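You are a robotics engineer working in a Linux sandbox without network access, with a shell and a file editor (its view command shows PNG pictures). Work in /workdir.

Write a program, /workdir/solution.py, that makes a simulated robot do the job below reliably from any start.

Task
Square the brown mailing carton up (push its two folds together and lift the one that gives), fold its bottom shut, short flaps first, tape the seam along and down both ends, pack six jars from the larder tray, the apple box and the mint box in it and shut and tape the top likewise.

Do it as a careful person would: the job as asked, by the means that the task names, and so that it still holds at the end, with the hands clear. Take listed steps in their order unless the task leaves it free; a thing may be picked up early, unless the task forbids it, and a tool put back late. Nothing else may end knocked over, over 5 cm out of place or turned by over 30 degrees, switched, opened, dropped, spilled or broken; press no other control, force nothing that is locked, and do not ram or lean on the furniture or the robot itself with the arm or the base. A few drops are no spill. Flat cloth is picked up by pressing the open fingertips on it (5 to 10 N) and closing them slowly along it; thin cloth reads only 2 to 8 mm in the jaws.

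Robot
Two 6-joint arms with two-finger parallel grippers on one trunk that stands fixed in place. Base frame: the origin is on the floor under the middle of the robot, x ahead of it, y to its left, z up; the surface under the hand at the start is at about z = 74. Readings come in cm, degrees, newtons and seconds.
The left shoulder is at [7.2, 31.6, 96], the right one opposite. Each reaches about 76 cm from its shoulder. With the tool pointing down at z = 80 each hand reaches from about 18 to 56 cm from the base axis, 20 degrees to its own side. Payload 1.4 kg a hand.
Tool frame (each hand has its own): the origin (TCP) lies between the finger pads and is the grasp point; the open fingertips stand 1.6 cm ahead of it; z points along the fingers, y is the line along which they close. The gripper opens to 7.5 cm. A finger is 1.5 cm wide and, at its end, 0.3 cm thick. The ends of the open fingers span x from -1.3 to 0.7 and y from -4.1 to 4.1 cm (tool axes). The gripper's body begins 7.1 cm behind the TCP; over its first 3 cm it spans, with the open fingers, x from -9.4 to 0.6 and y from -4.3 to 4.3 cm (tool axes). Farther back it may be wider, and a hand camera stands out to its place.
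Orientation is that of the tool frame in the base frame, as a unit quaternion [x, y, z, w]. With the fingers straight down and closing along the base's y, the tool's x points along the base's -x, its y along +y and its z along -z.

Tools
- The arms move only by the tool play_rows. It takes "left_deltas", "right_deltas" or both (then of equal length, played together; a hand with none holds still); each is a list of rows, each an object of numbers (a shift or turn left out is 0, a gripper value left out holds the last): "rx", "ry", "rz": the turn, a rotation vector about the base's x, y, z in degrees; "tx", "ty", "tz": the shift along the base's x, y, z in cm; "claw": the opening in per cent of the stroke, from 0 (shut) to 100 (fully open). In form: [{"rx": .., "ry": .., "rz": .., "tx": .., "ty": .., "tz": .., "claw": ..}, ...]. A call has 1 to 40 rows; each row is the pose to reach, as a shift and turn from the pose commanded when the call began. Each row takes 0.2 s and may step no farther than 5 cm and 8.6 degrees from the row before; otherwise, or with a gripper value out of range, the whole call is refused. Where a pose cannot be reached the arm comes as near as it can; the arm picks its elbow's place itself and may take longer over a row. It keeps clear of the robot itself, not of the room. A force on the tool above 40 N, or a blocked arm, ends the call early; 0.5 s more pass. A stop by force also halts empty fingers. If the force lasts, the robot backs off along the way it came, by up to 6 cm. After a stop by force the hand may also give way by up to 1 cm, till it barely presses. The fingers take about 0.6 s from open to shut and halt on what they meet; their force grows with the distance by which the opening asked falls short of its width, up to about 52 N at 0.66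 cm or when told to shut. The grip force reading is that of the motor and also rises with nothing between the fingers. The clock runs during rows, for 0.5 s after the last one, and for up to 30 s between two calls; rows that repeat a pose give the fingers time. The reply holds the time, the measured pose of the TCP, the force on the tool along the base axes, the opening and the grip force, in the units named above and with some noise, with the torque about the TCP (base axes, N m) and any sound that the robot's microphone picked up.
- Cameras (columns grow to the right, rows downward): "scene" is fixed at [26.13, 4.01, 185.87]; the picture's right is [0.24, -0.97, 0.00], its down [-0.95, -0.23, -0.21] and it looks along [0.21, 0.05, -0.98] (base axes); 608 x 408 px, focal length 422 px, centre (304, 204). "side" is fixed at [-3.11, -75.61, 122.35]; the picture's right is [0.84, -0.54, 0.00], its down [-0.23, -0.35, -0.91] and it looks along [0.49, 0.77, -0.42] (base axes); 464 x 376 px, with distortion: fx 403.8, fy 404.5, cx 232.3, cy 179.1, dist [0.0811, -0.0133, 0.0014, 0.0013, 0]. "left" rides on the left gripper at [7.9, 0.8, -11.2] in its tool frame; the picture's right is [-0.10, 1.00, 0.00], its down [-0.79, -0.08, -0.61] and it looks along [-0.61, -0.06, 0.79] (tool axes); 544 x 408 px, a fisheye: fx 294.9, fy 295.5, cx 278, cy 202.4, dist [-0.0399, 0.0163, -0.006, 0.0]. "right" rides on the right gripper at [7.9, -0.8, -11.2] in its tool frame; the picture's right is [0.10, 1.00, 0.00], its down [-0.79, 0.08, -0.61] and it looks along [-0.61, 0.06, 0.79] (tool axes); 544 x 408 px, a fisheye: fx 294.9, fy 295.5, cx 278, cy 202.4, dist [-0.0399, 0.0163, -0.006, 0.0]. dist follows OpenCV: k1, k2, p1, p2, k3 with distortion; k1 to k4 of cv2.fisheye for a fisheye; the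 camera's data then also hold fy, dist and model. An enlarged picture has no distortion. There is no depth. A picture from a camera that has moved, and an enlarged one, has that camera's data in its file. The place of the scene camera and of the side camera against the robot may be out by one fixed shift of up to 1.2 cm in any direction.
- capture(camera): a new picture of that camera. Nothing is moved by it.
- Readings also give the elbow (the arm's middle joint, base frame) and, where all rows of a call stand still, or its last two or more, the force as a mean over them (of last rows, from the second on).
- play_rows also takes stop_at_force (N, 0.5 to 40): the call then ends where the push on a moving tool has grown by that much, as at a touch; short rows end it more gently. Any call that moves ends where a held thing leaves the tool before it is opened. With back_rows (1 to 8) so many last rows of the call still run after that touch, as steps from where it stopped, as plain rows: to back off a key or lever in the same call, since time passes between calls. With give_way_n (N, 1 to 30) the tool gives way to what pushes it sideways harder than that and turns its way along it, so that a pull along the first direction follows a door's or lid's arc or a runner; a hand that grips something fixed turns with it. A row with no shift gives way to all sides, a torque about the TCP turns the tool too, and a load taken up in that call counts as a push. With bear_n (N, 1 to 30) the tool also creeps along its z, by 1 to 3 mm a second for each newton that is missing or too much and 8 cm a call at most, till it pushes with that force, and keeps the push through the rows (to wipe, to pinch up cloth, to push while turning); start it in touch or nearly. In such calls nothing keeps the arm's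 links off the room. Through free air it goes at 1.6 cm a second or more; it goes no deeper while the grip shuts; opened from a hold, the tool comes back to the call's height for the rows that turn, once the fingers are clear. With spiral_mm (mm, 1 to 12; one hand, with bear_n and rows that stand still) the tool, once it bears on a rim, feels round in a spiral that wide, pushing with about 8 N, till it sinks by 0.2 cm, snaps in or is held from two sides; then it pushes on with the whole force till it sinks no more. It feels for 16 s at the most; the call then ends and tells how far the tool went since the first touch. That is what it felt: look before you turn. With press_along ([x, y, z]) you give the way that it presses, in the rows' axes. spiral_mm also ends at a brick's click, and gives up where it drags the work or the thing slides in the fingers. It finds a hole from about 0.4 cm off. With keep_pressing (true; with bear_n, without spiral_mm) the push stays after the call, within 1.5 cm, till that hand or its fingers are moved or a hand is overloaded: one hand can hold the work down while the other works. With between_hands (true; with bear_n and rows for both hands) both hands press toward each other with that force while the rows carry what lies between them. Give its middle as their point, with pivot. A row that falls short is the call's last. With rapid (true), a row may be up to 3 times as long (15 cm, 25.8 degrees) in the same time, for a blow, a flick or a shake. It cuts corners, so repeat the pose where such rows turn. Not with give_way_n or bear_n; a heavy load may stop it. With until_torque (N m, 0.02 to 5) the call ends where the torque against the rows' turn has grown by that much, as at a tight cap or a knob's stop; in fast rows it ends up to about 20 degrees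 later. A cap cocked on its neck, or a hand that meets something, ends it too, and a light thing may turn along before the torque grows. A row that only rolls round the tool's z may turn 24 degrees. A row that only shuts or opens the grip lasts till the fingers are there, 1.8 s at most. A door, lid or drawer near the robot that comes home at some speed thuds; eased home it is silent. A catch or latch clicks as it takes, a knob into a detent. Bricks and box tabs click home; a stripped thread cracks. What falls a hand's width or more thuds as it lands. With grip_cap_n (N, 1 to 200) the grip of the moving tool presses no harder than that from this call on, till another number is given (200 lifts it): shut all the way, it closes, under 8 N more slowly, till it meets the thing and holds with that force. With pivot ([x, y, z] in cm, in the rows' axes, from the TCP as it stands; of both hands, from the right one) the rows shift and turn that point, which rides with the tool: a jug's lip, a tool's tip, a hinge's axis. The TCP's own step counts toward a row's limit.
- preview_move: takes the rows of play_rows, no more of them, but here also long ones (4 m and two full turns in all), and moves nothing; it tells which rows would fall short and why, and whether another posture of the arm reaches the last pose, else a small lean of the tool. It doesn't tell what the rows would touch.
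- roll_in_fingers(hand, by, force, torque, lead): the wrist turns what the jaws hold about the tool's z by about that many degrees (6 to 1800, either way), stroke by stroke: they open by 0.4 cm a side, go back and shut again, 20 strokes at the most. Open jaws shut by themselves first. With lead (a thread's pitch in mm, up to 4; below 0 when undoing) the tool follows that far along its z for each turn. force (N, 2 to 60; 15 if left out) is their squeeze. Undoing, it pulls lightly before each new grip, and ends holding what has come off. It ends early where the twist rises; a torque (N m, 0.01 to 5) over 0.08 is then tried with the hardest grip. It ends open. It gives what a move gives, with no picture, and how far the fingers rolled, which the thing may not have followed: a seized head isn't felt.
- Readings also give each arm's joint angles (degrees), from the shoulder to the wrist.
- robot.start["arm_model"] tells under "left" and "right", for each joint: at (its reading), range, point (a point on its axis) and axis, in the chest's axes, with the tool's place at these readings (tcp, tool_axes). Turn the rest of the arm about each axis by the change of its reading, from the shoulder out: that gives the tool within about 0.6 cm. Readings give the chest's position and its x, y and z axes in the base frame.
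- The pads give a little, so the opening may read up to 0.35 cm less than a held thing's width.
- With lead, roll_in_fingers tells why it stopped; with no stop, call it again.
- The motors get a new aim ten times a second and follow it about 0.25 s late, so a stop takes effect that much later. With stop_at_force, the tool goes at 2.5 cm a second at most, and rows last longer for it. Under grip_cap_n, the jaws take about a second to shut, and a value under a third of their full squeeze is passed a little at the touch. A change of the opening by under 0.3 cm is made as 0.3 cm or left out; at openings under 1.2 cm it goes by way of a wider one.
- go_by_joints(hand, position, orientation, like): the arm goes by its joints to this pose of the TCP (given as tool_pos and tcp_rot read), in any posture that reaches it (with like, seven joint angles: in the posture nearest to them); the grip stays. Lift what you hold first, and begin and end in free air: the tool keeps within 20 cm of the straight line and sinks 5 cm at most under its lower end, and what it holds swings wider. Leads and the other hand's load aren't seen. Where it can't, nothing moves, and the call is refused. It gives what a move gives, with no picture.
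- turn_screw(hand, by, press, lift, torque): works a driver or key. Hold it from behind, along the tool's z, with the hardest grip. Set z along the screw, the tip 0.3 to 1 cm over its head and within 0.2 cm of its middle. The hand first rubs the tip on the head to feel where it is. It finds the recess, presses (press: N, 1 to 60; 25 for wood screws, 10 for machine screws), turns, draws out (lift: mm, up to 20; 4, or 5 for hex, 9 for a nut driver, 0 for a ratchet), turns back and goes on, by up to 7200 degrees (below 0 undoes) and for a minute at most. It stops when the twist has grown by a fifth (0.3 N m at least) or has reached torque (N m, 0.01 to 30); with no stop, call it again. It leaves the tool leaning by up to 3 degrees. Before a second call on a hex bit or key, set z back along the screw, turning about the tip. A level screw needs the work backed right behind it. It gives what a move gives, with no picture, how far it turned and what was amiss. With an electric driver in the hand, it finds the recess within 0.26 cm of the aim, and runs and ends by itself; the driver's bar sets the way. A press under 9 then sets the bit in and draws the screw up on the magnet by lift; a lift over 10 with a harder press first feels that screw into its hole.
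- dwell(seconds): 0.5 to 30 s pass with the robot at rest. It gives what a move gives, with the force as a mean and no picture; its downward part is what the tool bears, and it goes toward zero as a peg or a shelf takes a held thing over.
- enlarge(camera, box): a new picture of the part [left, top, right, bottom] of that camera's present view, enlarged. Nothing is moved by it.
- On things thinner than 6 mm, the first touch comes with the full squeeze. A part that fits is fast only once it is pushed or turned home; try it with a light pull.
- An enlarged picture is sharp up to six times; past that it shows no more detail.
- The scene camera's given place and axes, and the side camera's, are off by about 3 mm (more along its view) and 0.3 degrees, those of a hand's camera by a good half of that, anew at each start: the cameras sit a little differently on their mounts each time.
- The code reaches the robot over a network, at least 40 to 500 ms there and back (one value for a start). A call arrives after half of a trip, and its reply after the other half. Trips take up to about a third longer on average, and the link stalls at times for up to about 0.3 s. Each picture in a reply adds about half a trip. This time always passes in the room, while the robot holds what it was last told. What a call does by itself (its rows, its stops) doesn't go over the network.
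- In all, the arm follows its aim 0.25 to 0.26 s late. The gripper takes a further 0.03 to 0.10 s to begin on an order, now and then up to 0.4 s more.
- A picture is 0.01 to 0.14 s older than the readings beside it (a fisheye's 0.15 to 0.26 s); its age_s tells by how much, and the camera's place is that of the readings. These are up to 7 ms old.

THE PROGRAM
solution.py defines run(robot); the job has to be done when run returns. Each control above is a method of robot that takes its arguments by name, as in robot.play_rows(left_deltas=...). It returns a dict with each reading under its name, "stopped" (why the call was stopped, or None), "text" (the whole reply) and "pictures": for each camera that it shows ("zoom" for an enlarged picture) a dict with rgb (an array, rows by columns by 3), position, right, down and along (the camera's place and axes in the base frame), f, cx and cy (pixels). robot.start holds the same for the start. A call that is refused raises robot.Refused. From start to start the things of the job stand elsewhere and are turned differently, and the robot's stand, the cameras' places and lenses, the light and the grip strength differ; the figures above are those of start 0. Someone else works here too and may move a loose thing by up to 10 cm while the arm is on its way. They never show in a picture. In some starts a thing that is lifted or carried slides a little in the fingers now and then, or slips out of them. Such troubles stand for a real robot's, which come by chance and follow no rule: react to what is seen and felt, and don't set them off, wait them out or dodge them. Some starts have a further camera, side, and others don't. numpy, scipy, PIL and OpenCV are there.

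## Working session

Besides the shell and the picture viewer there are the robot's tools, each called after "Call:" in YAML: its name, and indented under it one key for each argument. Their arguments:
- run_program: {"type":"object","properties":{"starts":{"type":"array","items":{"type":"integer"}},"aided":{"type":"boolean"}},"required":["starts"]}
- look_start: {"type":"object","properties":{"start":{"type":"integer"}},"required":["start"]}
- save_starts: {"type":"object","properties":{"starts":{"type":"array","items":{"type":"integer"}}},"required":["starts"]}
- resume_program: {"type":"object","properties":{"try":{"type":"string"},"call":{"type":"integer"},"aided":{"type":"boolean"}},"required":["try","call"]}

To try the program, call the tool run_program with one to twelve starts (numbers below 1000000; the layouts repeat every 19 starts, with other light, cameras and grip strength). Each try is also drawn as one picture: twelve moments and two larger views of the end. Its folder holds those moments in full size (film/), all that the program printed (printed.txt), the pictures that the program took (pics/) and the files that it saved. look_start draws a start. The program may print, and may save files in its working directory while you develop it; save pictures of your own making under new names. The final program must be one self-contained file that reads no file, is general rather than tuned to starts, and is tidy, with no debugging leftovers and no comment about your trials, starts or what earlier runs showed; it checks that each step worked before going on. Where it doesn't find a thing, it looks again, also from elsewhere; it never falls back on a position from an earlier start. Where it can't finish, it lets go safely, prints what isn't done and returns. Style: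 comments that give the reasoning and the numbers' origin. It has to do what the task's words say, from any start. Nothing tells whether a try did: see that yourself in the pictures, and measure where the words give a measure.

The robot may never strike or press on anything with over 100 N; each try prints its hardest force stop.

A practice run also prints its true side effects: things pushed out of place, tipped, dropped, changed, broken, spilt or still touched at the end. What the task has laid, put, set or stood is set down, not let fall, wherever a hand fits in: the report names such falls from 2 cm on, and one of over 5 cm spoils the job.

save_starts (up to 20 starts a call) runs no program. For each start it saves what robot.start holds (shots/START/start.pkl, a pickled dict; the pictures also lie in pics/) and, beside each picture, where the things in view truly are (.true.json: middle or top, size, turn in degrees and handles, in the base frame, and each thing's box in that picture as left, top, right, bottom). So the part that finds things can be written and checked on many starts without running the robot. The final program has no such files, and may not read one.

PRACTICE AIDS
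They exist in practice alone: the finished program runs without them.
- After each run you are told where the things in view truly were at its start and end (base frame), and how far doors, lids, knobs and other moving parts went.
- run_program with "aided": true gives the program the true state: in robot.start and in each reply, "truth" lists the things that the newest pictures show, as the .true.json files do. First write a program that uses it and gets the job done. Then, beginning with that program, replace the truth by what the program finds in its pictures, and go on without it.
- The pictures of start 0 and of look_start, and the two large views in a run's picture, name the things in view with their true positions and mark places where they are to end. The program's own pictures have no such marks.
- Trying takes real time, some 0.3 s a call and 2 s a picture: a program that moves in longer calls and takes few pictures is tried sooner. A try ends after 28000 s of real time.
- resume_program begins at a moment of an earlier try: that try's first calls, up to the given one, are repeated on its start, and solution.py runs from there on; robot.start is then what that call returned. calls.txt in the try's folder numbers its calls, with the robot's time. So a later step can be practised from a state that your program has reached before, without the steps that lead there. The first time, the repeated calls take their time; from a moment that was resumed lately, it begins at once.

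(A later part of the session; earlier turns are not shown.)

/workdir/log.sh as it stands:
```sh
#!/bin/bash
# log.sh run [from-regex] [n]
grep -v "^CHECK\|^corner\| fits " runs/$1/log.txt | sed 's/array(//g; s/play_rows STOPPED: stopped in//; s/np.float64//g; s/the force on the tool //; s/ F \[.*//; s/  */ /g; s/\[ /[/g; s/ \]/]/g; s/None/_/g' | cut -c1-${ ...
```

Call:
run_program:
  starts: [42,43,58,65,66,60,61,68]
  aided: true

```text
start 42: the program ran to its end; ended at 945 s after 436 calls; force stops 0; side effects: none; picture: runs/065_start42/film.png
truly, at the start (base frame, cm): brown mailing carton middle [46.8, -1.4, 74.2], turned -110.0 degrees; jar middle [54.5, 17.3, 77.7], turned -99.0 degrees; brown mailing carton inside top [42.8, 0.0, 81.8], turned -110.0 degrees; jar middle [54.5, 25.7, 77.7], turned -81.0 degrees; jar middle [62.4, 17.3, 77.7], turned -81.0 degrees; jar middle [62.4, 25.7, 77.7], turned -90.0 degrees; jar middle [46.6, 25.7, 77.7], turned -99.0 degrees; jar middle [46.6, 17.3, 77.7], turned -90.0 degrees; apple box middle [48.8, -52.2, 77.6], turned -100.0 degrees; mint box middle [63.3, -55.7, 77.6], turned -74.0 degrees; brown mailing carton back bottom flap middle [33.6, -12.6, 75.1], turned to 0.0 degrees (shut 90.0, open 0.0); brown mailing carton right bottom flap middle [32.7, -16.0, 74.4], turned to -0.0 degrees (shut 90.0, open 0.0); brown mailing carton back wall middle [41.7, -15.5, 75.1], turned to 178.0 degrees (shut 90.0, open 0.0); brown mailing carton right wall middle [40.5, -18.9, 74.4], turned to 2.0 degrees (shut 90.0, open 0.0); brown mailing carton front bottom flap middle [38.7, 1.5, 74.2], turned to 0.0 degrees (shut 90.0, open 0.0); brown mailing carton left bottom flap middle [40.2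, 4.7, 74.8], turned to 0.0 degrees (shut 90.0, open 0.0)
truly, at the end (base frame, cm): brown mailing carton middle [45.6, 4.0, 79.0], turned -49.0 degrees; jar middle [33.6, -0.8, 78.0], turned -40.0 degrees; brown mailing carton inside top [39.7, -1.0, 74.8], turned -49.0 degrees; jar middle [34.2, 5.0, 78.0], turned -160.0 degrees; jar middle [40.4, 4.9, 78.0], turned 76.0 degrees; jar middle [39.5, -0.5, 77.7], turned -81.0 degrees; jar middle [44.5, 0.5, 77.9], turned 131.0 degrees; jar middle [37.5, -5.1, 77.8], turned -64.0 degrees; apple box middle [46.9, -5.1, 78.3], turned -46.0 degrees; mint box middle [43.3, -56.3, 77.6], turned -150.0 degrees; brown mailing carton back top flap middle [34.3, -6.5, 87.6], turned to 0.0 degrees (shut 90.0, open 0.0); brown mailing carton left top flap middle [32.7, 7.2, 87.2], turned to -0.2 degrees (shut 90.0, open 0.0); red tape gun middle [55.6, -35.8, 76.9], turned -8.0 degrees; brown mailing carton right top flap middle [47.2, -9.8, 87.2], turned to 0.0 degrees (shut 90.0, open 0.0); brown mailing carton back wall middle [34.3, -6.5, 79.0], turned to 92.6 degrees (shut 90.0, open 0.0); brown mailing carton left wall middle [32.7, 7.2, 79.0], turned to 87.4 degrees (shut 90.0, open 0.0)
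truly, parts that move: brown mailing carton back bottom flap turns from 90 (shut) to 0 (open) degrees: 0 at the start, -11 to 90.4 on the way, 90.1 at the end; brown mailing carton right bottom flap turns from 90 (shut) to 0 (open) degrees: -0 at the start, -0 to 110.6 on the way, 89.8 at the end; brown mailing carton back wall turns from 90 (shut) to 0 (open) degrees: 178 at the start, 45 to 178 on the way, 92.6 at the end; brown mailing carton right wall turns from 90 (shut) to 0 (open) degrees: 2 at the start, 2 to 135 on the way, 87.4 at the end; brown mailing carton front bottom flap turns from 90 (shut) to 0 (open) degrees: 0 at the start, 0 to 90.3 on the way, 90.1 at the end; brown mailing carton left bottom flap turns from 90 (shut) to 0 (open) degrees: 0 at the start, 0 to 109.7 on the way, 89.8 at the end; brown mailing carton right top flap turns from 90 (shut) to 0 (open) degrees: -0 at the start, -0 to -0 on the way, 0 at the end; brown mailing carton back top flap turns from 90 (shut) to 0 (open) degrees: 0 at the start, 0 to 0 on the way, 0 at the end
FAILED 15 pack the mint box cannot make out the carton

start 43: the program ran to its end; ended at 1178 s after 602 calls; force stops 0; side effects: none; picture: runs/065_start43/film.png
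truly, at the start (base frame, cm): brown mailing carton middle [49.6, 19.0, 74.2], turned -90.0 degrees; jar middle [62.4, 45.7, 77.7], turned -90.0 degrees; brown mailing carton inside top [45.4, 19.0, 81.8], turned -90.0 degrees; jar middle [54.5, 45.7, 77.7], turned -81.0 degrees; jar middle [46.6, 45.7, 77.7], turned -99.0 degrees; jar middle [54.5, 37.3, 77.7], turned -99.0 degrees; jar middle [46.6, 37.3, 77.7], turned -90.0 degrees; jar middle [62.4, 37.3, 77.7], turned -81.0 degrees; apple box middle [47.6, -33.5, 77.6], turned -109.0 degrees; mint box middle [61.1, -35.3, 77.6], turned -93.0 degrees; brown mailing carton back bottom flap middle [40.9, 4.0, 75.1], turned to 0.0 degrees (shut 90.0, open 0.0); brown mailing carton right bottom flap middle [41.3, 0.5, 74.4], turned to -0.0 degrees (shut 90.0, open 0.0); brown mailing carton back wall middle [49.6, 4.0, 75.1], turned to 178.0 degrees (shut 90.0, open 0.0); brown mailing carton front bottom flap middle [41.0, 19.0, 74.2], turned to 0.0 degrees (shut 90.0, open 0.0); brown mailing carton left bottom flap middle [41.4, 22.5, 74.8], turned to 0.0 degrees (shut 90.0, open 0.0); brown mailing carton left wall middle [49.6, 22.5, 74.8], turned to 2.0 degrees (shut 90.0, open 0.0)
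truly, at the end (base frame, cm): brown mailing carton middle [47.9, 7.4, 79.0], turned -69.0 degrees; jar middle [35.1, 6.9, 78.0], turned -60.0 degrees; brown mailing carton inside top [40.7, 4.7, 74.8], turned -69.0 degrees; jar middle [37.5, 11.6, 78.0], turned -179.0 degrees; jar middle [43.2, 10.0, 78.0], turned -127.0 degrees; jar middle [40.3, 5.3, 77.6], turned -54.0 degrees; jar middle [45.2, 4.1, 77.9], turned 124.0 degrees; jar middle [37.0, 1.5, 77.8], turned -64.0 degrees; apple box middle [46.1, -1.8, 78.3], turned -66.0 degrees; mint box middle [39.8, -3.6, 78.3], turned -120.0 degrees; brown mailing carton left wall middle [36.8, 14.8, 79.0], turned to 87.4 degrees (shut 90.0, open 0.0); brown mailing carton left top flap middle [38.3, 11.3, 83.5], turned to 88.5 degrees (shut 90.0, open 0.0); larder tray middle [54.5, 41.4, 74.7], turned -90.0 degrees; brown mailing carton left bottom flap middle [38.3, 11.3, 74.5], turned to 89.7 degrees (shut 90.0, open 0.0); brown mailing carton front top flap middle [45.5, 6.5, 86.6], turned to 41.9 degrees (shut 90.0, open 0.0); brown mailing carton back top flap middle [36.6, 2.4, 86.1], turned to 52.8 degrees (shut 90.0, open 0.0)
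truly, parts that move: brown mailing carton back bottom flap turns from 90 (shut) to 0 (open) degrees: 0 at the start, -12.4 to 90.4 on the way, 90 at the end; brown mailing carton right bottom flap turns from 90 (shut) to 0 (open) degrees: -0 at the start, -0 to 109.6 on the way, 89.7 at the end; brown mailing carton back wall turns from 90 (shut) to 0 (open) degrees: 178 at the start, 45 to 178 on the way, 92.6 at the end; brown mailing carton front bottom flap turns from 90 (shut) to 0 (open) degrees: 0 at the start, -1.4 to 90.3 on the way, 90.1 at the end; brown mailing carton left bottom flap turns from 90 (shut) to 0 (open) degrees: 0 at the start, 0 to 106.3 on the way, 89.7 at the end; brown mailing carton left wall turns from 90 (shut) to 0 (open) degrees: 2 at the start, 2 to 98.3 on the way, 87.4 at the end; brown mailing carton left top flap turns from 90 (shut) to 0 (open) degrees: 0 at the start, 0 to 100.5 on the way, 88.5 at the end; brown mailing carton front top flap turns from 90 (shut) to 0 (open) degrees: 0 at the start, -10.8 to 90.4 on the way, 41.9 at the end
FAILED 17 tape the top a thing slipped out of the right hand

start 58: the program ran to its end; ended at 1317 s after 548 calls; force stops 0; side effects: none; picture: runs/065_start58/film.png
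truly, at the start (base frame, cm): brown mailing carton middle [49.0, -10.9, 74.2], turned -113.0 degrees; jar middle [46.6, 17.3, 77.7], turned -90.0 degrees; brown mailing carton inside top [45.1, -9.3, 81.9], turned -113.0 degrees; jar middle [62.4, 17.3, 77.7], turned -81.0 degrees; jar middle [62.4, 25.7, 77.7], turned -90.0 degrees; jar middle [46.6, 25.7, 77.7], turned -99.0 degrees; jar middle [54.5, 25.7, 77.7], turned -81.0 degrees; jar middle [54.5, 17.3, 77.7], turned -99.0 degrees; apple box middle [48.6, -54.3, 77.6], turned -89.0 degrees; mint box middle [64.2, -55.4, 77.6], turned -102.0 degrees; brown mailing carton back bottom flap middle [35.2, -21.4, 75.1], turned to 0.0 degrees (shut 90.0, open 0.0); brown mailing carton right bottom flap middle [34.2, -24.8, 74.4], turned to -0.0 degrees (shut 90.0, open 0.0); brown mailing carton front bottom flap middle [41.0, -7.6, 74.2], turned to 0.0 degrees (shut 90.0, open 0.0); brown mailing carton back wall middle [43.2, -24.8, 75.1], turned to 178.0 degrees (shut 90.0, open 0.0); brown mailing carton left bottom flap middle [42.7, -4.5, 74.9], turned to 0.0 degrees (shut 90.0, open 0.0); brown mailing carton right wall middle [41.8, -28.0, 74.4], turned to 2.0 degrees (shut 90.0, open 0.0)
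truly, at the end (base frame, cm): brown mailing carton middle [45.2, 4.1, 79.0], turned -46.0 degrees; jar middle [33.6, -1.6, 78.0], turned -36.0 degrees; brown mailing carton inside top [39.7, -1.3, 74.8], turned -46.0 degrees; jar middle [34.0, 3.7, 78.0], turned -155.0 degrees; jar middle [40.0, 4.3, 78.0], turned 81.0 degrees; jar middle [39.5, -1.2, 77.6], turned 165.0 degrees; jar middle [44.3, 0.2, 77.9], turned 129.0 degrees; jar middle [37.6, -5.9, 77.8], turned -41.0 degrees; apple box middle [47.1, -5.1, 78.3], turned -42.0 degrees; mint box middle [42.2, -9.5, 78.3], turned -96.0 degrees; red tape gun middle [56.9, -37.1, 76.9], turned -1.0 degrees; brown mailing carton back wall middle [34.7, -7.1, 79.0], turned to 92.6 degrees (shut 90.0, open 0.0); brown mailing carton back top flap middle [37.4, -4.5, 83.8], turned to 90.3 degrees (shut 90.0, open 0.0); brown mailing carton left wall middle [32.1, 6.5, 79.0], turned to 87.4 degrees (shut 90.0, open 0.0); brown mailing carton right top flap middle [45.0, -6.9, 83.4], turned to 90.0 degrees (shut 90.0, open 0.0); brown mailing carton left top flap middle [34.9, 3.8, 83.4], turned to 90.0 degrees (shut 90.0, open 0.0)
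truly, parts that move: brown mailing carton back bottom flap turns from 90 (shut) to 0 (open) degrees: 0 at the start, -11.2 to 90.4 on the way, 90 at the end; brown mailing carton right bottom flap turns from 90 (shut) to 0 (open) degrees: -0 at the start, -0 to 109.1 on the way, 89.7 at the end; brown mailing carton front bottom flap turns from 90 (shut) to 0 (open) degrees: 0 at the start, -0.8 to 90.3 on the way, 90 at the end; brown mailing carton back wall turns from 90 (shut) to 0 (open) degrees: 178 at the start, 45 to 178 on the way, 92.6 at the end; brown mailing carton left bottom flap turns from 90 (shut) to 0 (open) degrees: 0 at the start, 0 to 107.4 on the way, 89.7 at the end; brown mailing carton right wall turns from 90 (shut) to 0 (open) degrees: 2 at the start, 2 to 135 on the way, 87.4 at the end; brown mailing carton back top flap turns from 90 (shut) to 0 (open) degrees: 0.3 at the start, -0.8 to 90.3 on the way, 90.3 at the end; brown mailing carton front top flap turns from 90 (shut) to 0 (open) degrees: 0 at the start, -11.6 to 90.4 on the way, 90.3 at the end
DONE up to 18

start 65: the program ran to its end; ended at 1029 s after 449 calls; force stops 0; side effects: none; picture: runs/065_start65/film.png
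truly, at the start (base frame, cm): brown mailing carton middle [35.2, 3.1, 74.2], turned -93.0 degrees; jar middle [31.6, 30.7, 77.7], turned -99.0 degrees; brown mailing carton inside top [31.0, 3.3, 81.8], turned -93.0 degrees; jar middle [39.5, 22.3, 77.7], turned -99.0 degrees; jar middle [47.4, 30.7, 77.7], turned -90.0 degrees; jar middle [31.6, 22.3, 77.7], turned -90.0 degrees; jar middle [39.5, 30.7, 77.7], turned -81.0 degrees; jar middle [47.4, 22.3, 77.7], turned -81.0 degrees; apple box middle [36.4, -50.4, 77.6], turned -95.0 degrees; mint box middle [47.8, -47.2, 77.6], turned -88.0 degrees; brown mailing carton back bottom flap middle [25.7, -11.4, 75.1], turned to 0.0 degrees (shut 90.0, open 0.0); brown mailing carton back wall middle [34.3, -11.9, 75.1], turned to 178.0 degrees (shut 90.0, open 0.0); larder tray middle [39.5, 26.5, 74.7], turned -90.0 degrees; brown mailing carton front bottom flap middle [26.5, 3.6, 74.2], turned to 0.0 degrees (shut 90.0, open 0.0); brown mailing carton left bottom flap middle [27.1, 7.1, 74.8], turned to 0.0 degrees (shut 90.0, open 0.0); brown mailing carton left wall middle [35.4, 6.6, 74.8], turned to 2.0 degrees (shut 90.0, open 0.0)
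truly, at the end (base frame, cm): brown mailing carton middle [47.5, 3.7, 79.0], turned -46.0 degrees; jar middle [36.1, -1.8, 78.0], turned -48.0 degrees; brown mailing carton inside top [42.0, -1.7, 74.8], turned -46.0 degrees; jar middle [36.0, 3.7, 78.0], turned -148.0 degrees; jar middle [42.4, 4.1, 78.0], turned -171.0 degrees; jar middle [41.7, -1.5, 77.6], turned -140.0 degrees; jar middle [46.9, 0.4, 77.9], turned 134.0 degrees; jar middle [40.0, -6.2, 77.8], turned -32.0 degrees; apple box middle [49.1, -5.2, 78.3], turned -42.0 degrees; mint box middle [44.1, -9.4, 78.3], turned -96.0 degrees; red tape gun middle [40.9, -29.7, 76.9], turned -4.0 degrees; larder tray middle [39.5, 26.5, 74.7], turned -90.0 degrees; brown mailing carton left wall middle [34.2, 6.2, 79.0], turned to 88.8 degrees (shut 90.0, open 0.0); brown mailing carton left top flap middle [37.0, 3.5, 83.4], turned to 90.0 degrees (shut 90.0, open 0.0); brown mailing carton back wall middle [36.7, -7.3, 79.0], turned to 91.2 degrees (shut 90.0, open 0.0); brown mailing carton back top flap middle [39.4, -4.6, 83.8], turned to 90.3 degrees (shut 90.0, open 0.0)
truly, parts that move: brown mailing carton back bottom flap turns from 90 (shut) to 0 (open) degrees: 0 at the start, -12.2 to 90.4 on the way, 90 at the end; brown mailing carton back wall turns from 90 (shut) to 0 (open) degrees: 178 at the start, 45 to 178 on the way, 91.2 at the end; brown mailing carton front bottom flap turns from 90 (shut) to 0 (open) degrees: 0 at the start, -1.2 to 90.3 on the way, 90.1 at the end; brown mailing carton left bottom flap turns from 90 (shut) to 0 (open) degrees: 0 at the start, 0 to 104.5 on the way, 89.7 at the end; brown mailing carton left wall turns from 90 (shut) to 0 (open) degrees: 2 at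 the start, 2 to 102.5 on the way, 88.8 at the end; brown mailing carton back top flap turns from 90 (shut) to 0 (open) degrees: 0 at the start, -1.4 to 90.3 on the way, 90.3 at the end; brown mailing carton right top flap turns from 90 (shut) to 0 (open) degrees: -0 at the start, -0 to 100.7 on the way, 90 at the end; brown mailing carton right wall turns from 90 (shut) to 0 (open) degrees: 2 at the start, 2 to 135 on the way, 88.8 at the end
DONE up to 18

start 66: the program ran to its end; ended at 1177 s after 533 calls; force stops 0; side effects: none; picture: runs/065_start66/film.png
truly, at the start (base frame, cm): jar middle [59.5, 35.7, 77.7], turned -81.0 degrees; brown mailing carton inside top [48.2, 9.7, 81.8], turned -113.0 degrees; jar middle [67.4, 27.3, 77.7], turned -81.0 degrees; jar middle [67.4, 35.7, 77.7], turned -90.0 degrees; jar middle [51.6, 27.3, 77.7], turned -90.0 degrees; jar middle [51.6, 35.7, 77.7], turned -99.0 degrees; jar middle [59.5, 27.3, 77.7], turned -99.0 degrees; apple box middle [52.4, -44.8, 77.6], turned -84.0 degrees; mint box middle [67.8, -44.9, 77.6], turned -117.0 degrees; brown mailing carton right bottom flap middle [37.3, -5.8, 74.4], turned to -0.0 degrees (shut 90.0, open 0.0); brown mailing carton back bottom flap middle [38.3, -2.4, 75.1], turned to 0.0 degrees (shut 90.0, open 0.0); brown mailing carton right wall middle [44.9, -9.0, 74.4], turned to 2.0 degrees (shut 90.0, open 0.0); brown mailing carton back wall middle [46.3, -5.8, 75.1], turned to 178.0 degrees (shut 90.0, open 0.0); brown mailing carton front bottom flap middle [44.1, 11.4, 74.2], turned to 0.0 degrees (shut 90.0, open 0.0); brown mailing carton right top flap middle [52.5, -12.2, 74.4], turned to -0.0 degrees (shut 90.0, open 0.0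); brown mailing carton back top flap middle [54.2, -9.1, 75.1], turned to 0.0 degrees (shut 90.0, open 0.0)
truly, at the end (base frame, cm): brown mailing carton middle [48.8, 7.5, 79.0], turned -46.0 degrees; jar middle [37.2, 2.3, 78.0], turned -5.0 degrees; brown mailing carton inside top [43.3, 2.1, 74.8], turned -46.0 degrees; jar middle [37.1, 7.5, 78.0], turned -111.0 degrees; jar middle [43.6, 8.4, 78.0], turned 70.0 degrees; jar middle [43.0, 2.8, 77.6], turned -140.0 degrees; jar middle [48.0, 4.2, 77.8], turned 144.0 degrees; jar middle [41.4, -1.9, 77.6], turned -41.0 degrees; apple box middle [50.7, -1.9, 78.3], turned -43.0 degrees; mint box middle [45.4, -6.2, 78.3], turned -96.0 degrees; brown mailing carton left wall middle [35.7, 9.9, 79.0], turned to 87.4 degrees (shut 90.0, open 0.0); brown mailing carton left top flap middle [38.5, 7.3, 83.4], turned to 90.0 degrees (shut 90.0, open 0.0); larder tray middle [59.5, 31.5, 74.7], turned -90.0 degrees; brown mailing carton back wall middle [38.2, -3.7, 79.0], turned to 92.6 degrees (shut 90.0, open 0.0); brown mailing carton left bottom flap middle [38.5, 7.3, 74.5], turned to 89.7 degrees (shut 90.0, open 0.0)
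truly, parts that move: brown mailing carton right bottom flap turns from 90 (shut) to 0 (open) degrees: -0 at the start, -0 to 107.8 on the way, 89.7 at the end; brown mailing carton back bottom flap turns from 90 (shut) to 0 (open) degrees: 0 at the start, -10.5 to 90.3 on the way, 90 at the end; brown mailing carton right wall turns from 90 (shut) to 0 (open) degrees: 2 at the start, 2 to 135 on the way, 87.4 at the end; brown mailing carton back wall turns from 90 (shut) to 0 (open) degrees: 178 at the start, 45 to 178 on the way, 92.6 at the end; brown mailing carton front bottom flap turns from 90 (shut) to 0 (open) degrees: 0 at the start, 0 to 90.3 on the way, 90 at the end; brown mailing carton right top flap turns from 90 (shut) to 0 (open) degrees: -0 at the start, -0 to 100.6 on the way, 90 at the end; brown mailing carton back top flap turns from 90 (shut) to 0 (open) degrees: 0 at the start, -1.4 to 90.3 on the way, 90.3 at the end; brown mailing carton left bottom flap turns from 90 (shut) to 0 (open) degrees: 0 at the start, 0 to 100.1 on the way, 89.7 at the end
DONE up to 18

start 60: the program ran to its end; ended at 1131 s after 555 calls; force stops 0; side effects: none; picture: runs/065_start60/film.png
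truly, at the start (base frame, cm): brown mailing carton middle [42.4, 1.3, 74.2], turned -78.0 degrees; jar middle [57.4, 30.7, 77.7], turned -90.0 degrees; brown mailing carton inside top [38.3, 0.4, 81.8], turned -78.0 degrees; jar middle [49.5, 22.3, 77.7], turned -99.0 degrees; jar middle [41.6, 22.3, 77.7], turned -90.0 degrees; jar middle [41.6, 30.7, 77.7], turned -99.0 degrees; jar middle [57.4, 22.3, 77.7], turned -81.0 degrees; jar middle [49.5, 30.7, 77.7], turned -81.0 degrees; apple box middle [48.5, -47.3, 77.6], turned -69.0 degrees; mint box middle [56.0, -47.6, 77.6], turned -59.0 degrees; brown mailing carton front bottom flap middle [34.0, -0.5, 74.2], turned to 0.0 degrees (shut 90.0, open 0.0); brown mailing carton left bottom flap middle [33.6, 3.1, 74.8], turned to 0.0 degrees (shut 90.0, open 0.0); brown mailing carton back bottom flap middle [37.0, -15.2, 75.1], turned to 0.0 degrees (shut 90.0, open 0.0); brown mailing carton left wall middle [41.7, 4.7, 74.8], turned to 2.0 degrees (shut 90.0, open 0.0); brown mailing carton right bottom flap middle [38.0, -18.5, 74.4], turned to -0.0 degrees (shut 90.0, open 0.0); brown mailing carton back wall middle [45.4, -13.4, 75.1], turned to 178.0 degrees (shut 90.0, open 0.0)
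truly, at the end (base frame, cm): brown mailing carton middle [45.4, 4.8, 79.0], turned -41.0 degrees; jar middle [34.5, -1.6, 78.0], turned -31.0 degrees; brown mailing carton inside top [40.4, -1.1, 74.8], turned -41.0 degrees; jar middle [34.1, 3.7, 78.0], turned -151.0 degrees; jar middle [40.3, 4.7, 78.0], turned -112.0 degrees; jar middle [40.4, -0.7, 77.6], turned -119.0 degrees; jar middle [45.1, 1.0, 77.9], turned 151.0 degrees; jar middle [39.1, -5.5, 77.8], turned -160.0 degrees; apple box middle [48.1, -4.9, 78.3], turned 143.0 degrees; mint box middle [43.6, -8.9, 78.3], turned -91.0 degrees; larder tray middle [49.5, 26.5, 74.7], turned -90.0 degrees; red tape gun middle [51.2, -31.8, 76.9], turned 13.0 degrees; brown mailing carton left wall middle [32.2, 6.0, 79.0], turned to 87.4 degrees (shut 90.0, open 0.0); brown mailing carton left top flap middle [35.2, 3.7, 83.4], turned to 90.0 degrees (shut 90.0, open 0.0); brown mailing carton back wall middle [35.9, -7.3, 79.0], turned to 92.6 degrees (shut 90.0, open 0.0); brown mailing carton back top flap middle [38.4, -4.4, 83.8], turned to 90.3 degrees (shut 90.0, open 0.0)
truly, parts that move: brown mailing carton front bottom flap turns from 90 (shut) to 0 (open) degrees: 0 at the start, -1.4 to 90.3 on the way, 90 at the end; brown mailing carton left bottom flap turns from 90 (shut) to 0 (open) degrees: 0 at the start, 0 to 102.2 on the way, 89.7 at the end; brown mailing carton back bottom flap turns from 90 (shut) to 0 (open) degrees: 0 at the start, -11.6 to 90.4 on the way, 90 at the end; brown mailing carton left wall turns from 90 (shut) to 0 (open) degrees: 2 at the start, 2 to 135 on the way, 87.4 at the end; brown mailing carton right bottom flap turns from 90 (shut) to 0 (open) degrees: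 -0 at the start, -0 to 108.4 on the way, 89.7 at the end; brown mailing carton back wall turns from 90 (shut) to 0 (open) degrees: 178 at the start, 45 to 178 on the way, 92.6 at the end; brown mailing carton right wall turns from 90 (shut) to 0 (open) degrees: 2 at the start, 2 to 135 on the way, 87.4 at the end; brown mailing carton right top flap turns from 90 (shut) to 0 (open) degrees: -0 at the start, -0 to 100.8 on the way, 90 at the end
DONE up to 18

start 61: the program ran to its end; ended at 405 s after 258 calls; force stops 0; side effects: none; picture: runs/065_start61/film.png
truly, at the start (base frame, cm): brown mailing carton middle [46.8, -1.4, 74.2], turned -110.0 degrees; jar middle [54.5, 17.3, 77.7], turned -99.0 degrees; brown mailing carton inside top [42.8, 0.0, 81.8], turned -110.0 degrees; jar middle [54.5, 25.7, 77.7], turned -81.0 degrees; jar middle [62.4, 17.3, 77.7], turned -81.0 degrees; jar middle [62.4, 25.7, 77.7], turned -90.0 degrees; jar middle [46.6, 25.7, 77.7], turned -99.0 degrees; jar middle [46.6, 17.3, 77.7], turned -90.0 degrees; apple box middle [48.8, -52.2, 77.6], turned -100.0 degrees; mint box middle [63.3, -55.7, 77.6], turned -74.0 degrees; brown mailing carton back bottom flap middle [33.6, -12.6, 75.1], turned to 0.0 degrees (shut 90.0, open 0.0); brown mailing carton right bottom flap middle [32.7, -16.0, 74.4], turned to -0.0 degrees (shut 90.0, open 0.0); brown mailing carton back wall middle [41.7, -15.5, 75.1], turned to 178.0 degrees (shut 90.0, open 0.0); brown mailing carton right wall middle [40.5, -18.9, 74.4], turned to 2.0 degrees (shut 90.0, open 0.0); brown mailing carton front bottom flap middle [38.7, 1.5, 74.2], turned to 0.0 degrees (shut 90.0, open 0.0); brown mailing carton back top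 flap middle [49.8, -18.5, 75.1], turned to 0.0 degrees (shut 90.0, open 0.0)
truly, at the end (base frame, cm): brown mailing carton middle [39.3, -7.1, 86.4], turned -45.0 degrees; jar middle [54.5, 17.3, 77.7], turned -99.0 degrees; brown mailing carton inside top [44.7, -1.6, 90.6], turned -45.0 degrees; jar middle [54.5, 25.7, 77.7], turned -81.0 degrees; jar middle [62.4, 17.3, 77.7], turned -81.0 degrees; jar middle [62.4, 25.7, 77.7], turned -90.0 degrees; jar middle [46.6, 25.7, 77.7], turned -99.0 degrees; jar middle [46.6, 17.3, 77.7], turned -90.0 degrees; apple box middle [48.8, -52.2, 77.6], turned -100.0 degrees; mint box middle [63.3, -55.7, 77.6], turned -74.0 degrees; brown mailing carton front bottom flap middle [41.4, -5.0, 93.6], turned to 51.7 degrees (shut 90.0, open 0.0); brown mailing carton left wall middle [36.7, 6.2, 86.4], turned to 89.9 degrees (shut 90.0, open 0.0); brown mailing carton right bottom flap middle [49.9, -6.8, 91.0], turned to 87.1 degrees (shut 90.0, open 0.0); brown mailing carton front top flap middle [39.3, -7.0, 77.8], turned to 1.6 degrees (shut 90.0, open 0.0); brown mailing carton left bottom flap middle [39.4, 3.5, 91.0], turned to 87.1 degrees (shut 90.0, open 0.0); brown mailing carton right wall middle [52.6, -9.5, 86.4], turned to 89.9 degrees (shut 90.0, open 0.0)
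truly, parts that move: brown mailing carton back bottom flap turns from 90 (shut) to 0 (open) degrees: 0 at the start, -10.9 to 90.4 on the way, 51.7 at the end; brown mailing carton right bottom flap turns from 90 (shut) to 0 (open) degrees: -0 at the start, -0 to 109 on the way, 87.1 at the end; brown mailing carton back wall turns from 90 (shut) to 0 (open) degrees: 178 at the start, 45 to 178 on the way, 90.1 at the end; brown mailing carton right wall turns from 90 (shut) to 0 (open) degrees: 2 at the start, 2 to 135 on the way, 89.9 at the end; brown mailing carton front bottom flap turns from 90 (shut) to 0 (open) degrees: 0 at the start, -1.4 to 90.3 on the way, 51.7 at the end; brown mailing carton back top flap turns from 90 (shut) to 0 (open) degrees: 0 at the start, 0 to 0 on the way, 0 at the end; brown mailing carton right top flap turns from 90 (shut) to 0 (open) degrees: -0 at the start, -0 to 1.2 on the way, 1.2 at the end; brown mailing carton front top flap turns from 90 (shut) to 0 (open) degrees: 0 at the start, 0 to 1.6 on the way, 1.6 at the end
FAILED 6 tape the bottom cannot find the tape gun

start 68: the program ran to its end; ended at 1130 s after 510 calls; force stops 0; side effects: none; picture: runs/065_start68/film.png
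truly, at the start (base frame, cm): brown mailing carton middle [38.7, 4.3, 74.2], turned -87.0 degrees; jar middle [52.4, 22.3, 77.7], turned -81.0 degrees; brown mailing carton inside top [34.5, 4.1, 81.8], turned -87.0 degrees; jar middle [36.6, 22.3, 77.7], turned -90.0 degrees; jar middle [52.4, 30.7, 77.7], turned -90.0 degrees; jar middle [44.5, 30.7, 77.7], turned -81.0 degrees; jar middle [36.6, 30.7, 77.7], turned -99.0 degrees; jar middle [44.5, 22.3, 77.7], turned -99.0 degrees; apple box middle [40.7, -49.7, 77.6], turned -75.0 degrees; mint box middle [50.8, -50.4, 77.6], turned -96.0 degrees; brown mailing carton back bottom flap middle [30.8, -11.1, 75.1], turned to 0.0 degrees (shut 90.0, open 0.0); brown mailing carton right bottom flap middle [31.4, -14.6, 74.4], turned to -0.0 degrees (shut 90.0, open 0.0); brown mailing carton back wall middle [39.5, -10.7, 75.1], turned to 178.0 degrees (shut 90.0, open 0.0); brown mailing carton front bottom flap middle [30.0, 3.8, 74.2], turned to 0.0 degrees (shut 90.0, open 0.0); brown mailing carton left bottom flap middle [30.3, 7.4, 74.8], turned to 0.0 degrees (shut 90.0, open 0.0); brown mailing carton right wall middle [39.6, -14.2, 74.4], turned to 2.0 degrees (shut 90.0, open 0.0)
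truly, at the end (base frame, cm): brown mailing carton middle [45.2, 6.3, 79.0], turned -43.0 degrees; jar middle [33.9, 0.3, 78.0], turned -34.0 degrees; brown mailing carton inside top [40.0, 0.6, 74.8], turned -43.0 degrees; jar middle [34.0, 5.4, 78.0], turned -152.0 degrees; jar middle [39.8, 6.4, 78.0], turned 149.0 degrees; jar middle [39.9, 0.7, 77.6], turned -115.0 degrees; jar middle [44.6, 2.5, 77.9], turned 75.0 degrees; jar middle [37.9, -4.0, 77.8], turned 40.0 degrees; apple box middle [47.6, -2.9, 78.3], turned 141.0 degrees; mint box middle [42.7, -7.3, 78.3], turned -94.0 degrees; red tape gun middle [45.9, -33.7, 76.9], turned -8.0 degrees; larder tray middle [44.5, 26.5, 74.7], turned -90.0 degrees; brown mailing carton left wall middle [31.9, 8.1, 79.0], turned to 88.6 degrees (shut 90.0, open 0.0); brown mailing carton left top flap middle [34.8, 5.6, 83.4], turned to 90.0 degrees (shut 90.0, open 0.0); brown mailing carton back wall middle [35.1, -5.3, 79.0], turned to 91.4 degrees (shut 90.0, open 0.0); brown mailing carton back top flap middle [37.7, -2.4, 83.8], turned to 90.3 degrees (shut 90.0, open 0.0)
truly, parts that move: brown mailing carton back bottom flap turns from 90 (shut) to 0 (open) degrees: 0 at the start, -10.9 to 90.4 on the way, 90 at the end; brown mailing carton right bottom flap turns from 90 (shut) to 0 (open) degrees: -0 at the start, -0 to 107.2 on the way, 89.7 at the end; brown mailing carton back wall turns from 90 (shut) to 0 (open) degrees: 178 at the start, 45 to 178 on the way, 91.4 at the end; brown mailing carton front bottom flap turns from 90 (shut) to 0 (open) degrees: 0 at the start, -0.1 to 90.3 on the way, 90.1 at the end; brown mailing carton left bottom flap turns from 90 (shut) to 0 (open) degrees: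 0 at the start, 0 to 101.4 on the way, 89.7 at the end; brown mailing carton right wall turns from 90 (shut) to 0 (open) degrees: 2 at the start, 2 to 135 on the way, 88.6 at the end; brown mailing carton right top flap turns from 90 (shut) to 0 (open) degrees: -0 at the start, -0 to 100.9 on the way, 90 at the end; brown mailing carton back top flap turns from 90 (shut) to 0 (open) degrees: 0 at the start, -0.7 to 90.3 on the way, 90.3 at the end
DONE up to 18
```

```bash
cd /workdir && cat > mis.sh <<'E'
#!/bin/bash
for d in runs/$1_*; do echo "== $(basename $d)"; grep "MISHAP\|FAILED\|thud\|blocked\|strip False\|LIMIT.* room -[0-9][0-9]\|passed its\|leant.*[0-9][0-9] N\|Traceback" $d/log.txt | sed 's/play_rows STOPPED: stopped in//; s/  */ /g' | cut -c1-${2:-90} | awk '{k=$0; sub(/^ ?\[[0-9]+\] ([0-9]+s )?/,"",k); if(k!=p)print; p=k}' | head -${3:-12}; done
E
chmod +x mis.sh; ./mis.sh 065; ./log.sh 065_start42 "===== 15" 14 170; ./log.sh 065_start61 "===== 6" 40 170
```

```text
== 065_start42
[275] 581s MISHAP a thing slipped out of the left hand
[402] 825s MISHAP cannot make out the carton
FAILED 15 pack the mint box cannot make out the carton
[422] 852s MISHAP cannot make out the carton
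== 065_start43
[445] 882s strip False 1.0
[457] 910s MISHAP the tape does not hold the flaps from end to end
[474] 946s strip False 1.0
[486] 974s MISHAP the tape does not hold the flaps from end to end
[503] 1009s strip False 1.0
[515] 1037s MISHAP the tape does not hold the flaps from end to end
[532] 1073s strip False 1.0
[544] 1101s MISHAP the tape does not hold the flaps from end to end
[557] 1132s MISHAP a thing slipped out of the right hand
FAILED 17 tape the top a thing slipped out of the right hand
[576] 1150s MISHAP cannot find the tape gun
== 065_start58
[516] 1257s MISHAP a thing slipped out of the right hand
== 065_start60
[299] 617s MISHAP a thing slipped out of the left hand
== 065_start61
 [166] | heard: thud
[166] 316s MISHAP a thing slipped out of the right hand
[182] 333s MISHAP cannot find the tape gun
FAILED 6 tape the bottom cannot find the tape gun
[232] 376s MISHAP cannot find the tape gun
== 065_start65
== 065_start66
[96] 190s MISHAP the carton does not stay square
== 065_start68
[467] 1066s MISHAP a thing slipped out of the right hand
===== 15 pack the mint box call 382 t 785
[382] 785s shift mint box 5 True 2.15 ('right', [44. , -57. , 77.6]), [0., 0., 1.]))
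[384] 793s search mint box fisheye moved [-0.2 0.3] up [0. 0. 1.] | true [64.1 -56.2 77.6] yaw -74 tilt 0 err [0. -0.1 0.]
[396] 817s search mint box fisheye moved [0.2 -0.1] up [0. 0. 1.] | true [44.2 -56.8 77.6] yaw -120 tilt 0 err [-0. -0.3 0.]
[401] 825s C U at (40.7 -2.0 131) moved [-0. -0. 0.] 0 s 7/0.05 A [0, 0, 0, 0] sk 0 | err [-0.1 -0.2] 0 A [0, _, -2, _] sk 2 bad 0.0
[402] 825s C U at (40.7 -2.1 131) moved [-0.1 0. 0.] -0 s 12/0.08 A [0, 0, 0, 0] sk 0 | err [-0.1 -0.3] 0 A [0, _, -2, _] sk 2 bad 0.0
[402] 825s MISHAP cannot make out the carton
[411] 852s C U at (40.7 -2.0 131) moved [-0. -0. 0.] -0 s 7/0.05 A [0, 0, 0, 0] sk 0 | err [-0.1 -0.2] 1 A [0, 0, _, 0] sk 2 bad 0.1
[412] 852s C U at (40.7 -2.1 131) moved [-0.1 0. 0.] -0 s 12/0.08 A [0, 0, 0, 0] sk 0 | err [-0.1 -0.3] 0 A [0, 0, _, 0] sk 2 bad 0.1
[412] 852s MISHAP cannot make out the carton
[413] 852s C U at (40.7 -2.0 131) moved [-0. -0. 0.] 0 s 7/0.05 A [0, 0, 0, 0] sk 0 | err [-0.1 -0.2] 1 A [0, 0, _, 0] sk 2 bad 0.1
[414] 852s C U at (40.7 -2.1 131) moved [-0.1 0. 0.] -0 s 12/0.08 A [0, 0, 0, 0] sk 0 | err [-0.1 -0.3] 0 A [0, 0, _, 0] sk 2 bad 0.1
[414] 852s MISHAP cannot make out the carton
[415] 852s C U at (40.7 -2.0 131) moved [-0. -0. 0.] 0 s 7/0.05 A [0, 0, 0, 0] sk 0 | err [-0.1 -0.2] 1 A [0, 0, _, 0] sk 2 bad 0.1
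===== 6 tape the bottom call 159 t 297
[161] 303s search tape gun fisheye moved [-0.3 -0.4] up [0. 0. 1.] | true [36.5 -49.4 76.9] yaw 39 tilt 0 err [-0.1 -0.3 0.]
 [166] row 24 (right hand): the held thing left the tool; the commanded pose is now th
 [166] | heard: thud
[166] 316s MISHAP a thing slipped out of the right hand
[173] 327s C S at (44.9 -2.6 135) moved [1.7 -3.8 0.] 3 s 32/0.19 A [90, 90, 55, 55] sk 0 | err [-0.1 -0.2] -0 A [87, 87, _, 52] sk 0 bad 0.0
[182] 333s search tape gun F scene NONE 
[182] 333s MISHAP cannot find the tape gun
[185] 338s C S at (44.8 -2.6 135) moved [0. -0. 0.] 0 s 33/0.20 A [90, 90, 55, 55] sk 0 | err [-0.1 -0.1] -0 A [87, 87, _, 52] sk 0 bad 0.0
[194] 344s search tape gun F scene NONE 
[194] 344s MISHAP cannot find the tape gun
[197] 349s C S at (44.8 -2.6 135) moved [-0. -0. 0.] 0 s 32/0.19 A [90, 90, 55, 55] sk 0 | err [-0.1 -0.1] -0 A [87, 87, _, 52] sk 0 bad 0.0
[206] 354s search tape gun F scene NONE 
[206] 354s MISHAP cannot find the tape gun
[209] 359s C S at (44.8 -2.6 135) moved [0. 0. 0.] -0 s 32/0.19 A [90, 90, 55, 55] sk 0 | err [-0.1 -0.1] -0 A [87, 87, _, 52] sk 0 bad 0.0
[218] 365s search tape gun F scene NONE 
[218] 365s MISHAP cannot find the tape gun
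FAILED 6 tape the bottom cannot find the tape gun
[220] T : C [39.3, -7.1, 86.4] yaw -45 tilt 90
[223] 370s C S at (44.8 -2.6 135) moved [-0. 0. 0.] -0 s 32/0.19 A [90, 90, 55, 55] sk 0 | err [-0.1 -0.2] -0 A [87, 87, _, 52] sk 0 bad 0.0
[232] 376s search tape gun F scene NONE 
[232] 376s MISHAP cannot find the tape gun
[232] 376s shift tape gun 16 True 2.65 ('right', [57.8, -37.2, 76.9]), [0., 0., 1.]))
[235] 383s search tape gun F fisheye NONE | true [66.5 -32.4 78.9] yaw 126 tilt 90
[244] 389s search tape gun F scene NONE 
[244] 389s MISHAP cannot find the tape gun
[247] 394s C S at (44.8 -2.6 135) moved [0. -0. 0.] 0 s 33/0.20 A [90, 90, 55, 55] sk 0 | err [-0.1 -0.1] -0 A [87, 87, _, 52] sk 0 bad 0.0
[256] 400s search tape gun F scene NONE 
[256] 400s MISHAP cannot find the tape gun
```

```bash
cd /workdir && ./log.sh 065_start43 "===== 16" 52 150; ./log.sh 065_start43 "\[544\] 1101s MISHAP" 22 170; ./log.sh 065_start58 "===== 18" 22 170; ./log.sh 065_start68 "===== 18" 16 170
```

```text
===== 16 fold the top shut call 395 t 776
[397] 778s C U at (40.1 -2.3 130) moved [0.1 -0. 0.] -0 s 7/0.07 A [0, 0, 0, 0] sk 0 | err [-0.1 -0.2] -0 A [_, 0, -1, 1] sk 3 bad 0.1
[401] 789s C U at (40.1 -2.4 130) moved [-0.1 0.1 0.] 0 s 14/0.13 A [0, 60, 0, 0] sk 0 | err [-0.1 -0.3] -0 A [0, 55, -1, 0] sk 3 bad 0.1
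[403] 798s C U at (40.1 -2.4 130) moved [0. -0. 0.] -0 s 14/0.16 A [0, 60, 0, 0] sk 0 | err [-0.1 -0.3] -0 A [0, _, -1, 0] sk 3 bad 0.0
[407] 808s C U at (40.4 -2.9 131) moved [-0.7 0.1 0.] 1 s 15/0.15 A [48, 60, 0, 0] sk 0 | err [-0. -0.3] -0 A [52, 55, -1, 0] sk 2 bad 0.1
[409] 812s C U at (40.5 -3.1 131) moved [-0.1 -0. 0.] -0 s 13/0.12 A [48, 60, 0, 0] sk 0 | err [0.1 -0.4] -0 A [52, 55, -1, 0] sk 2 bad 0.1
[413] 820s C U at (40.3 -2.8 131) moved [0.3 0. 0.] 0 s 15/0.21 A [95, 95, 0, 0] sk 0 | err [-0.1 -0.1] -0 A [100, _, -1, 0] sk 2 bad 0.1
[417] 828s C U at (40.3 -2.9 130) moved [-0. 0. 0.] -0 s 21/0.26 A [95, 95, 48, 0] sk 0 | err [-0.1 -0.2] -0 A [100, _, 51, 0] sk 2 bad 0.1
[420] 836s C U at (40.4 -3.0 131) moved [-0.2 -0. 0.] 1 s 16/0.17 A [90, 90, 90, 0] sk 0 | err [-0. -0.3] 0 A [90, 90, 90, -1] sk 2 bad 0.1
[422] 840s level first 0.15
[426] 844s C U at (40.5 -3.0 131) moved [-0. 0. 0.] -0 s 7/0.11 A [90, 90, 90, 0] sk 0 | err [-0. -0.3] 0 A [90, 90, 90, -1] sk 3 bad 0.1
[430] 852s C U at (40.5 -3.0 131) moved [-0. -0. 0.] -0 s 8/0.16 A [90, 90, 90, 48] sk 0 | err [0. -0.3] 0 A [90, 90, 90, 48] sk 2 bad 0.1
[433] 859s level second -0.48
===== 17 tape the top call 434 t 860
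[436] 865s search tape gun fisheye moved [0.2 -0.2] up [0. 0. 1.] | true [33.8 -41.1 76.9] yaw 71 tilt 0 err [-0.3 -0.4 0.]
[442] 877s C U at (40.5 -3.0 131) moved [0. 0. 0.] -0 s 22/0.23 A [90, 90, 90, 90] sk 0 | err [-0. -0.3] 0 A [90, _, 90, 90] sk 2 bad 0.1
[443] 877s hub [0.11 0. 0.] 0.44
[444] 880s roller (-13.55, -5) [-0.24 0.25 -0.09]
 [445] | heard: rip, snap, rip
[445] 882s roller (-12.55, -3.4) [-0.35 0.06 -0.07]
[445] 882s strip False 1.0
[446] 884s roller (-16.0, -3.4) [0.02 0.19 -0.23]
 [450] | heard: snap
[450] 893s roller (-6, 8) [-0.26 0.27 -0.52]
[457] 910s C U at (40.3 -2.9 131) moved [0.1 0. 0.] -0 s 27/0.19 A [90, 90, 55, 55] sk 0 | err [-0.1 -0.2] -0 A [_, 89, _, _] sk 2 bad 0.1
[457] 910s MISHAP the tape does not hold the flaps from end to end
[459] 916s C U at (40.3 -2.9 131) moved [-0. -0. 0.] -0 s 28/0.19 A [90, 90, 55, 55] sk 0 | err [-0.1 -0.2] -0 A [_, 89, _, 53] sk 2 bad 0.1
[461] 920s C U at (40.4 -3.0 130) moved [-0.1 -0. 0.] -0 s 21/0.20 A [90, 90, 55, 55] sk 0 | err [-0. -0.3] -0 A [89, 89, 53, 53] sk 2 bad 0.1
[463] 926s level second -0.46
[465] 929s search tape gun fisheye moved [0.4 -0.1] up [0. 0. 1.] | true [33.9 -40.8 76.9] yaw 71 tilt 0 err [-0.3 -0.6 0.]
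[471] 941s C U at (40.5 -3.0 130) moved [-0.1 -0. 0.] 0 s 23/0.24 A [90, 90, 90, 90] sk 0 | err [0. -0.3] -0 A [90, _, 90, 90] sk 2 bad 0.1
[472] 941s hub [0.19 0. -0.07] 0.43
[473] 944s roller (-13.55, -5) [-0.21 -0.04 0.01]
 [474] | heard: rip, snap, rip
[474] 946s roller (-12.55, -3.4) [-0.41 0.11 -0.19]
[474] 946s strip False 1.0
[475] 948s roller (-16.0, -3.4) [0.16 0.2 -0.36]
 [479] | heard: snap
[479] 957s roller (-6, 8) [-0.43 0.19 -0.46]
[486] 974s C U at (40.3 -2.9 131) moved [0.2 0.1 0.] 0 s 28/0.19 A [90, 90, 55, 55] sk 0 | err [-0.1 -0.2] -0 A [_, 89, _, _] sk 2 bad 0.1
[486] 974s MISHAP the tape does not hold the flaps from end to end
[488] 980s C U at (40.3 -2.9 131) moved [-0. -0. 0.] 0 s 28/0.19 A [90, 90, 55, 55] sk 0 | err [-0.1 -0.2] -0 A [_, 89, _, 53] sk 2 bad 0.1
[490] 984s C U at (40.4 -3.0 130) moved [-0.1 -0. 0.] -0 s 20/0.19 A [90, 90, 55, 55] sk 0 | err [-0. -0.3] -0 A [89, 89, 53, 53] sk 2 bad 0.1
[492] 989s level second -0.56
[494] 993s search tape gun fisheye moved [0.3 0.5] up [0. 0. 1.] | true [33.8 -40.2 76.9] yaw 69 tilt 0 err [-0.2 -0.6 0.]
[500] 1004s C U at (40.5 -3.0 130) moved [-0.1 -0. 0.] 0 s 23/0.24 A [90, 90, 90, 90] sk 0 | err [0. -0.3] -0 A [90, _, 90, 90] sk 2 bad 0.1
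[501] 1004s hub [0.19 0. 0.12] 0.43
[502] 1007s roller (-13.55, -5) [-0.27 -0.06 -0.03]
 [503] | heard: rip, snap, rip
[503] 1009s roller (-12.55, -3.4) [-0.24 0.06 -0.24]
[503] 1009s strip False 1.0
[504] 1012s roller (-16.0, -3.4) [0.17 0.22 -0.3]
[544] 1101s MISHAP the tape does not hold the flaps from end to end
[546] 1107s C U at (40.3 -2.9 131) moved [-0. -0. 0.] 0 s 27/0.19 A [90, 90, 55, 55] sk 0 | err [-0.1 -0.2] -0 A [_, 89, _, 53] sk 2 bad 0.1
[548] 1112s C U at (40.4 -2.9 130) moved [-0.1 -0. 0.] -0 s 21/0.20 A [90, 90, 55, 55] sk 0 | err [-0.1 -0.2] -1 A [89, 89, 53, 53] sk 2 bad 0.1
[550] 1117s level second -0.46
[552] 1120s search tape gun fisheye moved [-0.2 -0.] up [0. 0. 1.] | true [33.3 -40.8 76.9] yaw 69 tilt 0 err [-0.3 -0.6 0.]
 [557] row 16 (right hand): the held thing left the tool; the commanded pose is now th
[557] 1132s MISHAP a thing slipped out of the right hand
FAILED 17 tape the top a thing slipped out of the right hand
[559] T : C [45.1, 3.2, 79.0] yaw -49 tilt 90; backT=77; backW=93; frontT=66; leftB=90; leftT=89; leftW=87
[566] 1143s C U at (41.7 3.4 111) moved [4. -5.1 0.] -20 s 21/0.16 A [90, 90, 55, 55] sk 0 | err [-0.1 -0.3] -0 A [88, _, 42, _] sk 3 bad 0.1
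[567] 1143s C U at (41.7 3.4 111) moved [4. -5.1 0.] -20 s 20/0.15 A [90, 90, 55, 55] sk 0 | err [-0.1 -0.3] -0 A [88, _, 42, _] sk 3 bad 0.1
[576] 1150s search tape gun F scene NONE 
[576] 1150s MISHAP cannot find the tape gun
[576] 1150s shift tape gun 16 True 2.65 ('right', [63. , -19.9, 76.9]), [0., 0., 1.]))
[579] 1157s search tape gun F fisheye NONE | true [66.9 -23.7 78.9] yaw -173 tilt 90
[588] 1162s search tape gun F scene NONE 
[588] 1162s MISHAP cannot find the tape gun
[591] 1167s C U at (41.7 3.4 111) moved [-0. -0. 0.] 0 s 19/0.14 A [90, 90, 55, 55] sk 0 | err [-0.1 -0.3] -0 A [88, _, 42, 53] sk 3 bad 0.1
[600] 1173s search tape gun F scene NONE 
[600] 1173s MISHAP cannot find the tape gun
===== 18 put the tape gun back call 510 t 1243
[510] 1243s shift tape gun 17 True 2.65 ('right', [60. , -37.7, 76.9]), [0., 0., 1.]))
[512] 1249s search tape gun fisheye moved [0.6 0.1] up [0. 0. 1.] | true [35.3 -49.3 76.9] yaw 30 tilt 0 err [0.5 -0. 0.]
 [516] row 6 (right hand): the held thing left the tool; the commanded pose is now the
[516] 1257s MISHAP a thing slipped out of the right hand
[523] 1268s C UT at (40.5 -1.8 134) moved [0. -0. 0.] 0 s 30/0.22 A [90, 90, 90, 90] sk 0 | err [-0.1 -0.] -0 A [90, 90, _, 90] sk 3 bad 0.0
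[532] 1275s search tape gun F scene moved [1.4 0.7] up [0. 0. 1.] | true [35.2 -50.8 76.9] yaw 30 tilt 0 err [-0.2 -0.2 0.]
[532] 1275s shift tape gun 16 True 2.65 ('right', [60. , -37.7, 76.9]), [0., 0., 1.]))
[535] 1286s search tape gun F fisheye moved [0.7 0.4] up [0. 0. 1.] | true [35.2 -50.8 76.9] yaw 30 tilt 0 err [0.4 0.2 0.]
[547] 1314s search tape gun scene moved [-0.7 -0.] up [0. 0. 1.] | true [57.6 -37.3 76.9] yaw -1 tilt 0 err [-0. -0.2 0.]
DONE up to 18
===== 18 put the tape gun back call 459 t 1043
[459] 1043s shift tape gun 10 True 2.65 ('right', [47.5, -34.7, 76.9]), [0., 0., 1.]))
[461] 1049s search tape gun fisheye moved [-0.3 -0.6] up [0. 0. 1.] | true [30.1 -47.9 76.9] yaw 50 tilt 0 err [-0.1 0.1 0.]
 [467] row 8 (right hand): the held thing left the tool; the commanded pose is now the
[467] 1066s MISHAP a thing slipped out of the right hand
[474] 1076s C UT at (40.1 -0.4 137) moved [0. -0. 0.] 0 s 30/0.27 A [90, 90, 90, 90] sk 0 | err [0.2 -0.] -0 A [90, _, _, 90] sk 2 bad 0.0
[483] 1082s search tape gun F scene moved [4.1 0.7] up [0. 0. 1.] 
[483] 1082s shift tape gun 16 True 2.65 ('right', [47.5, -34.7, 76.9]), [0., 0., 1.]))
[486] 1091s search tape gun F fisheye NONE | true [47.5 -35.4 76.9] yaw -15 tilt 0
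[495] 1096s search tape gun F scene moved [-0. -0.] up [0. 0. 1.] 
[509] 1128s search tape gun scene moved [-0.2 -0.1] up [0. 0. 1.] | true [45.7 -34.6 76.9] yaw -8 tilt 0 err [0. 0.1 0.]
DONE up to 18
```

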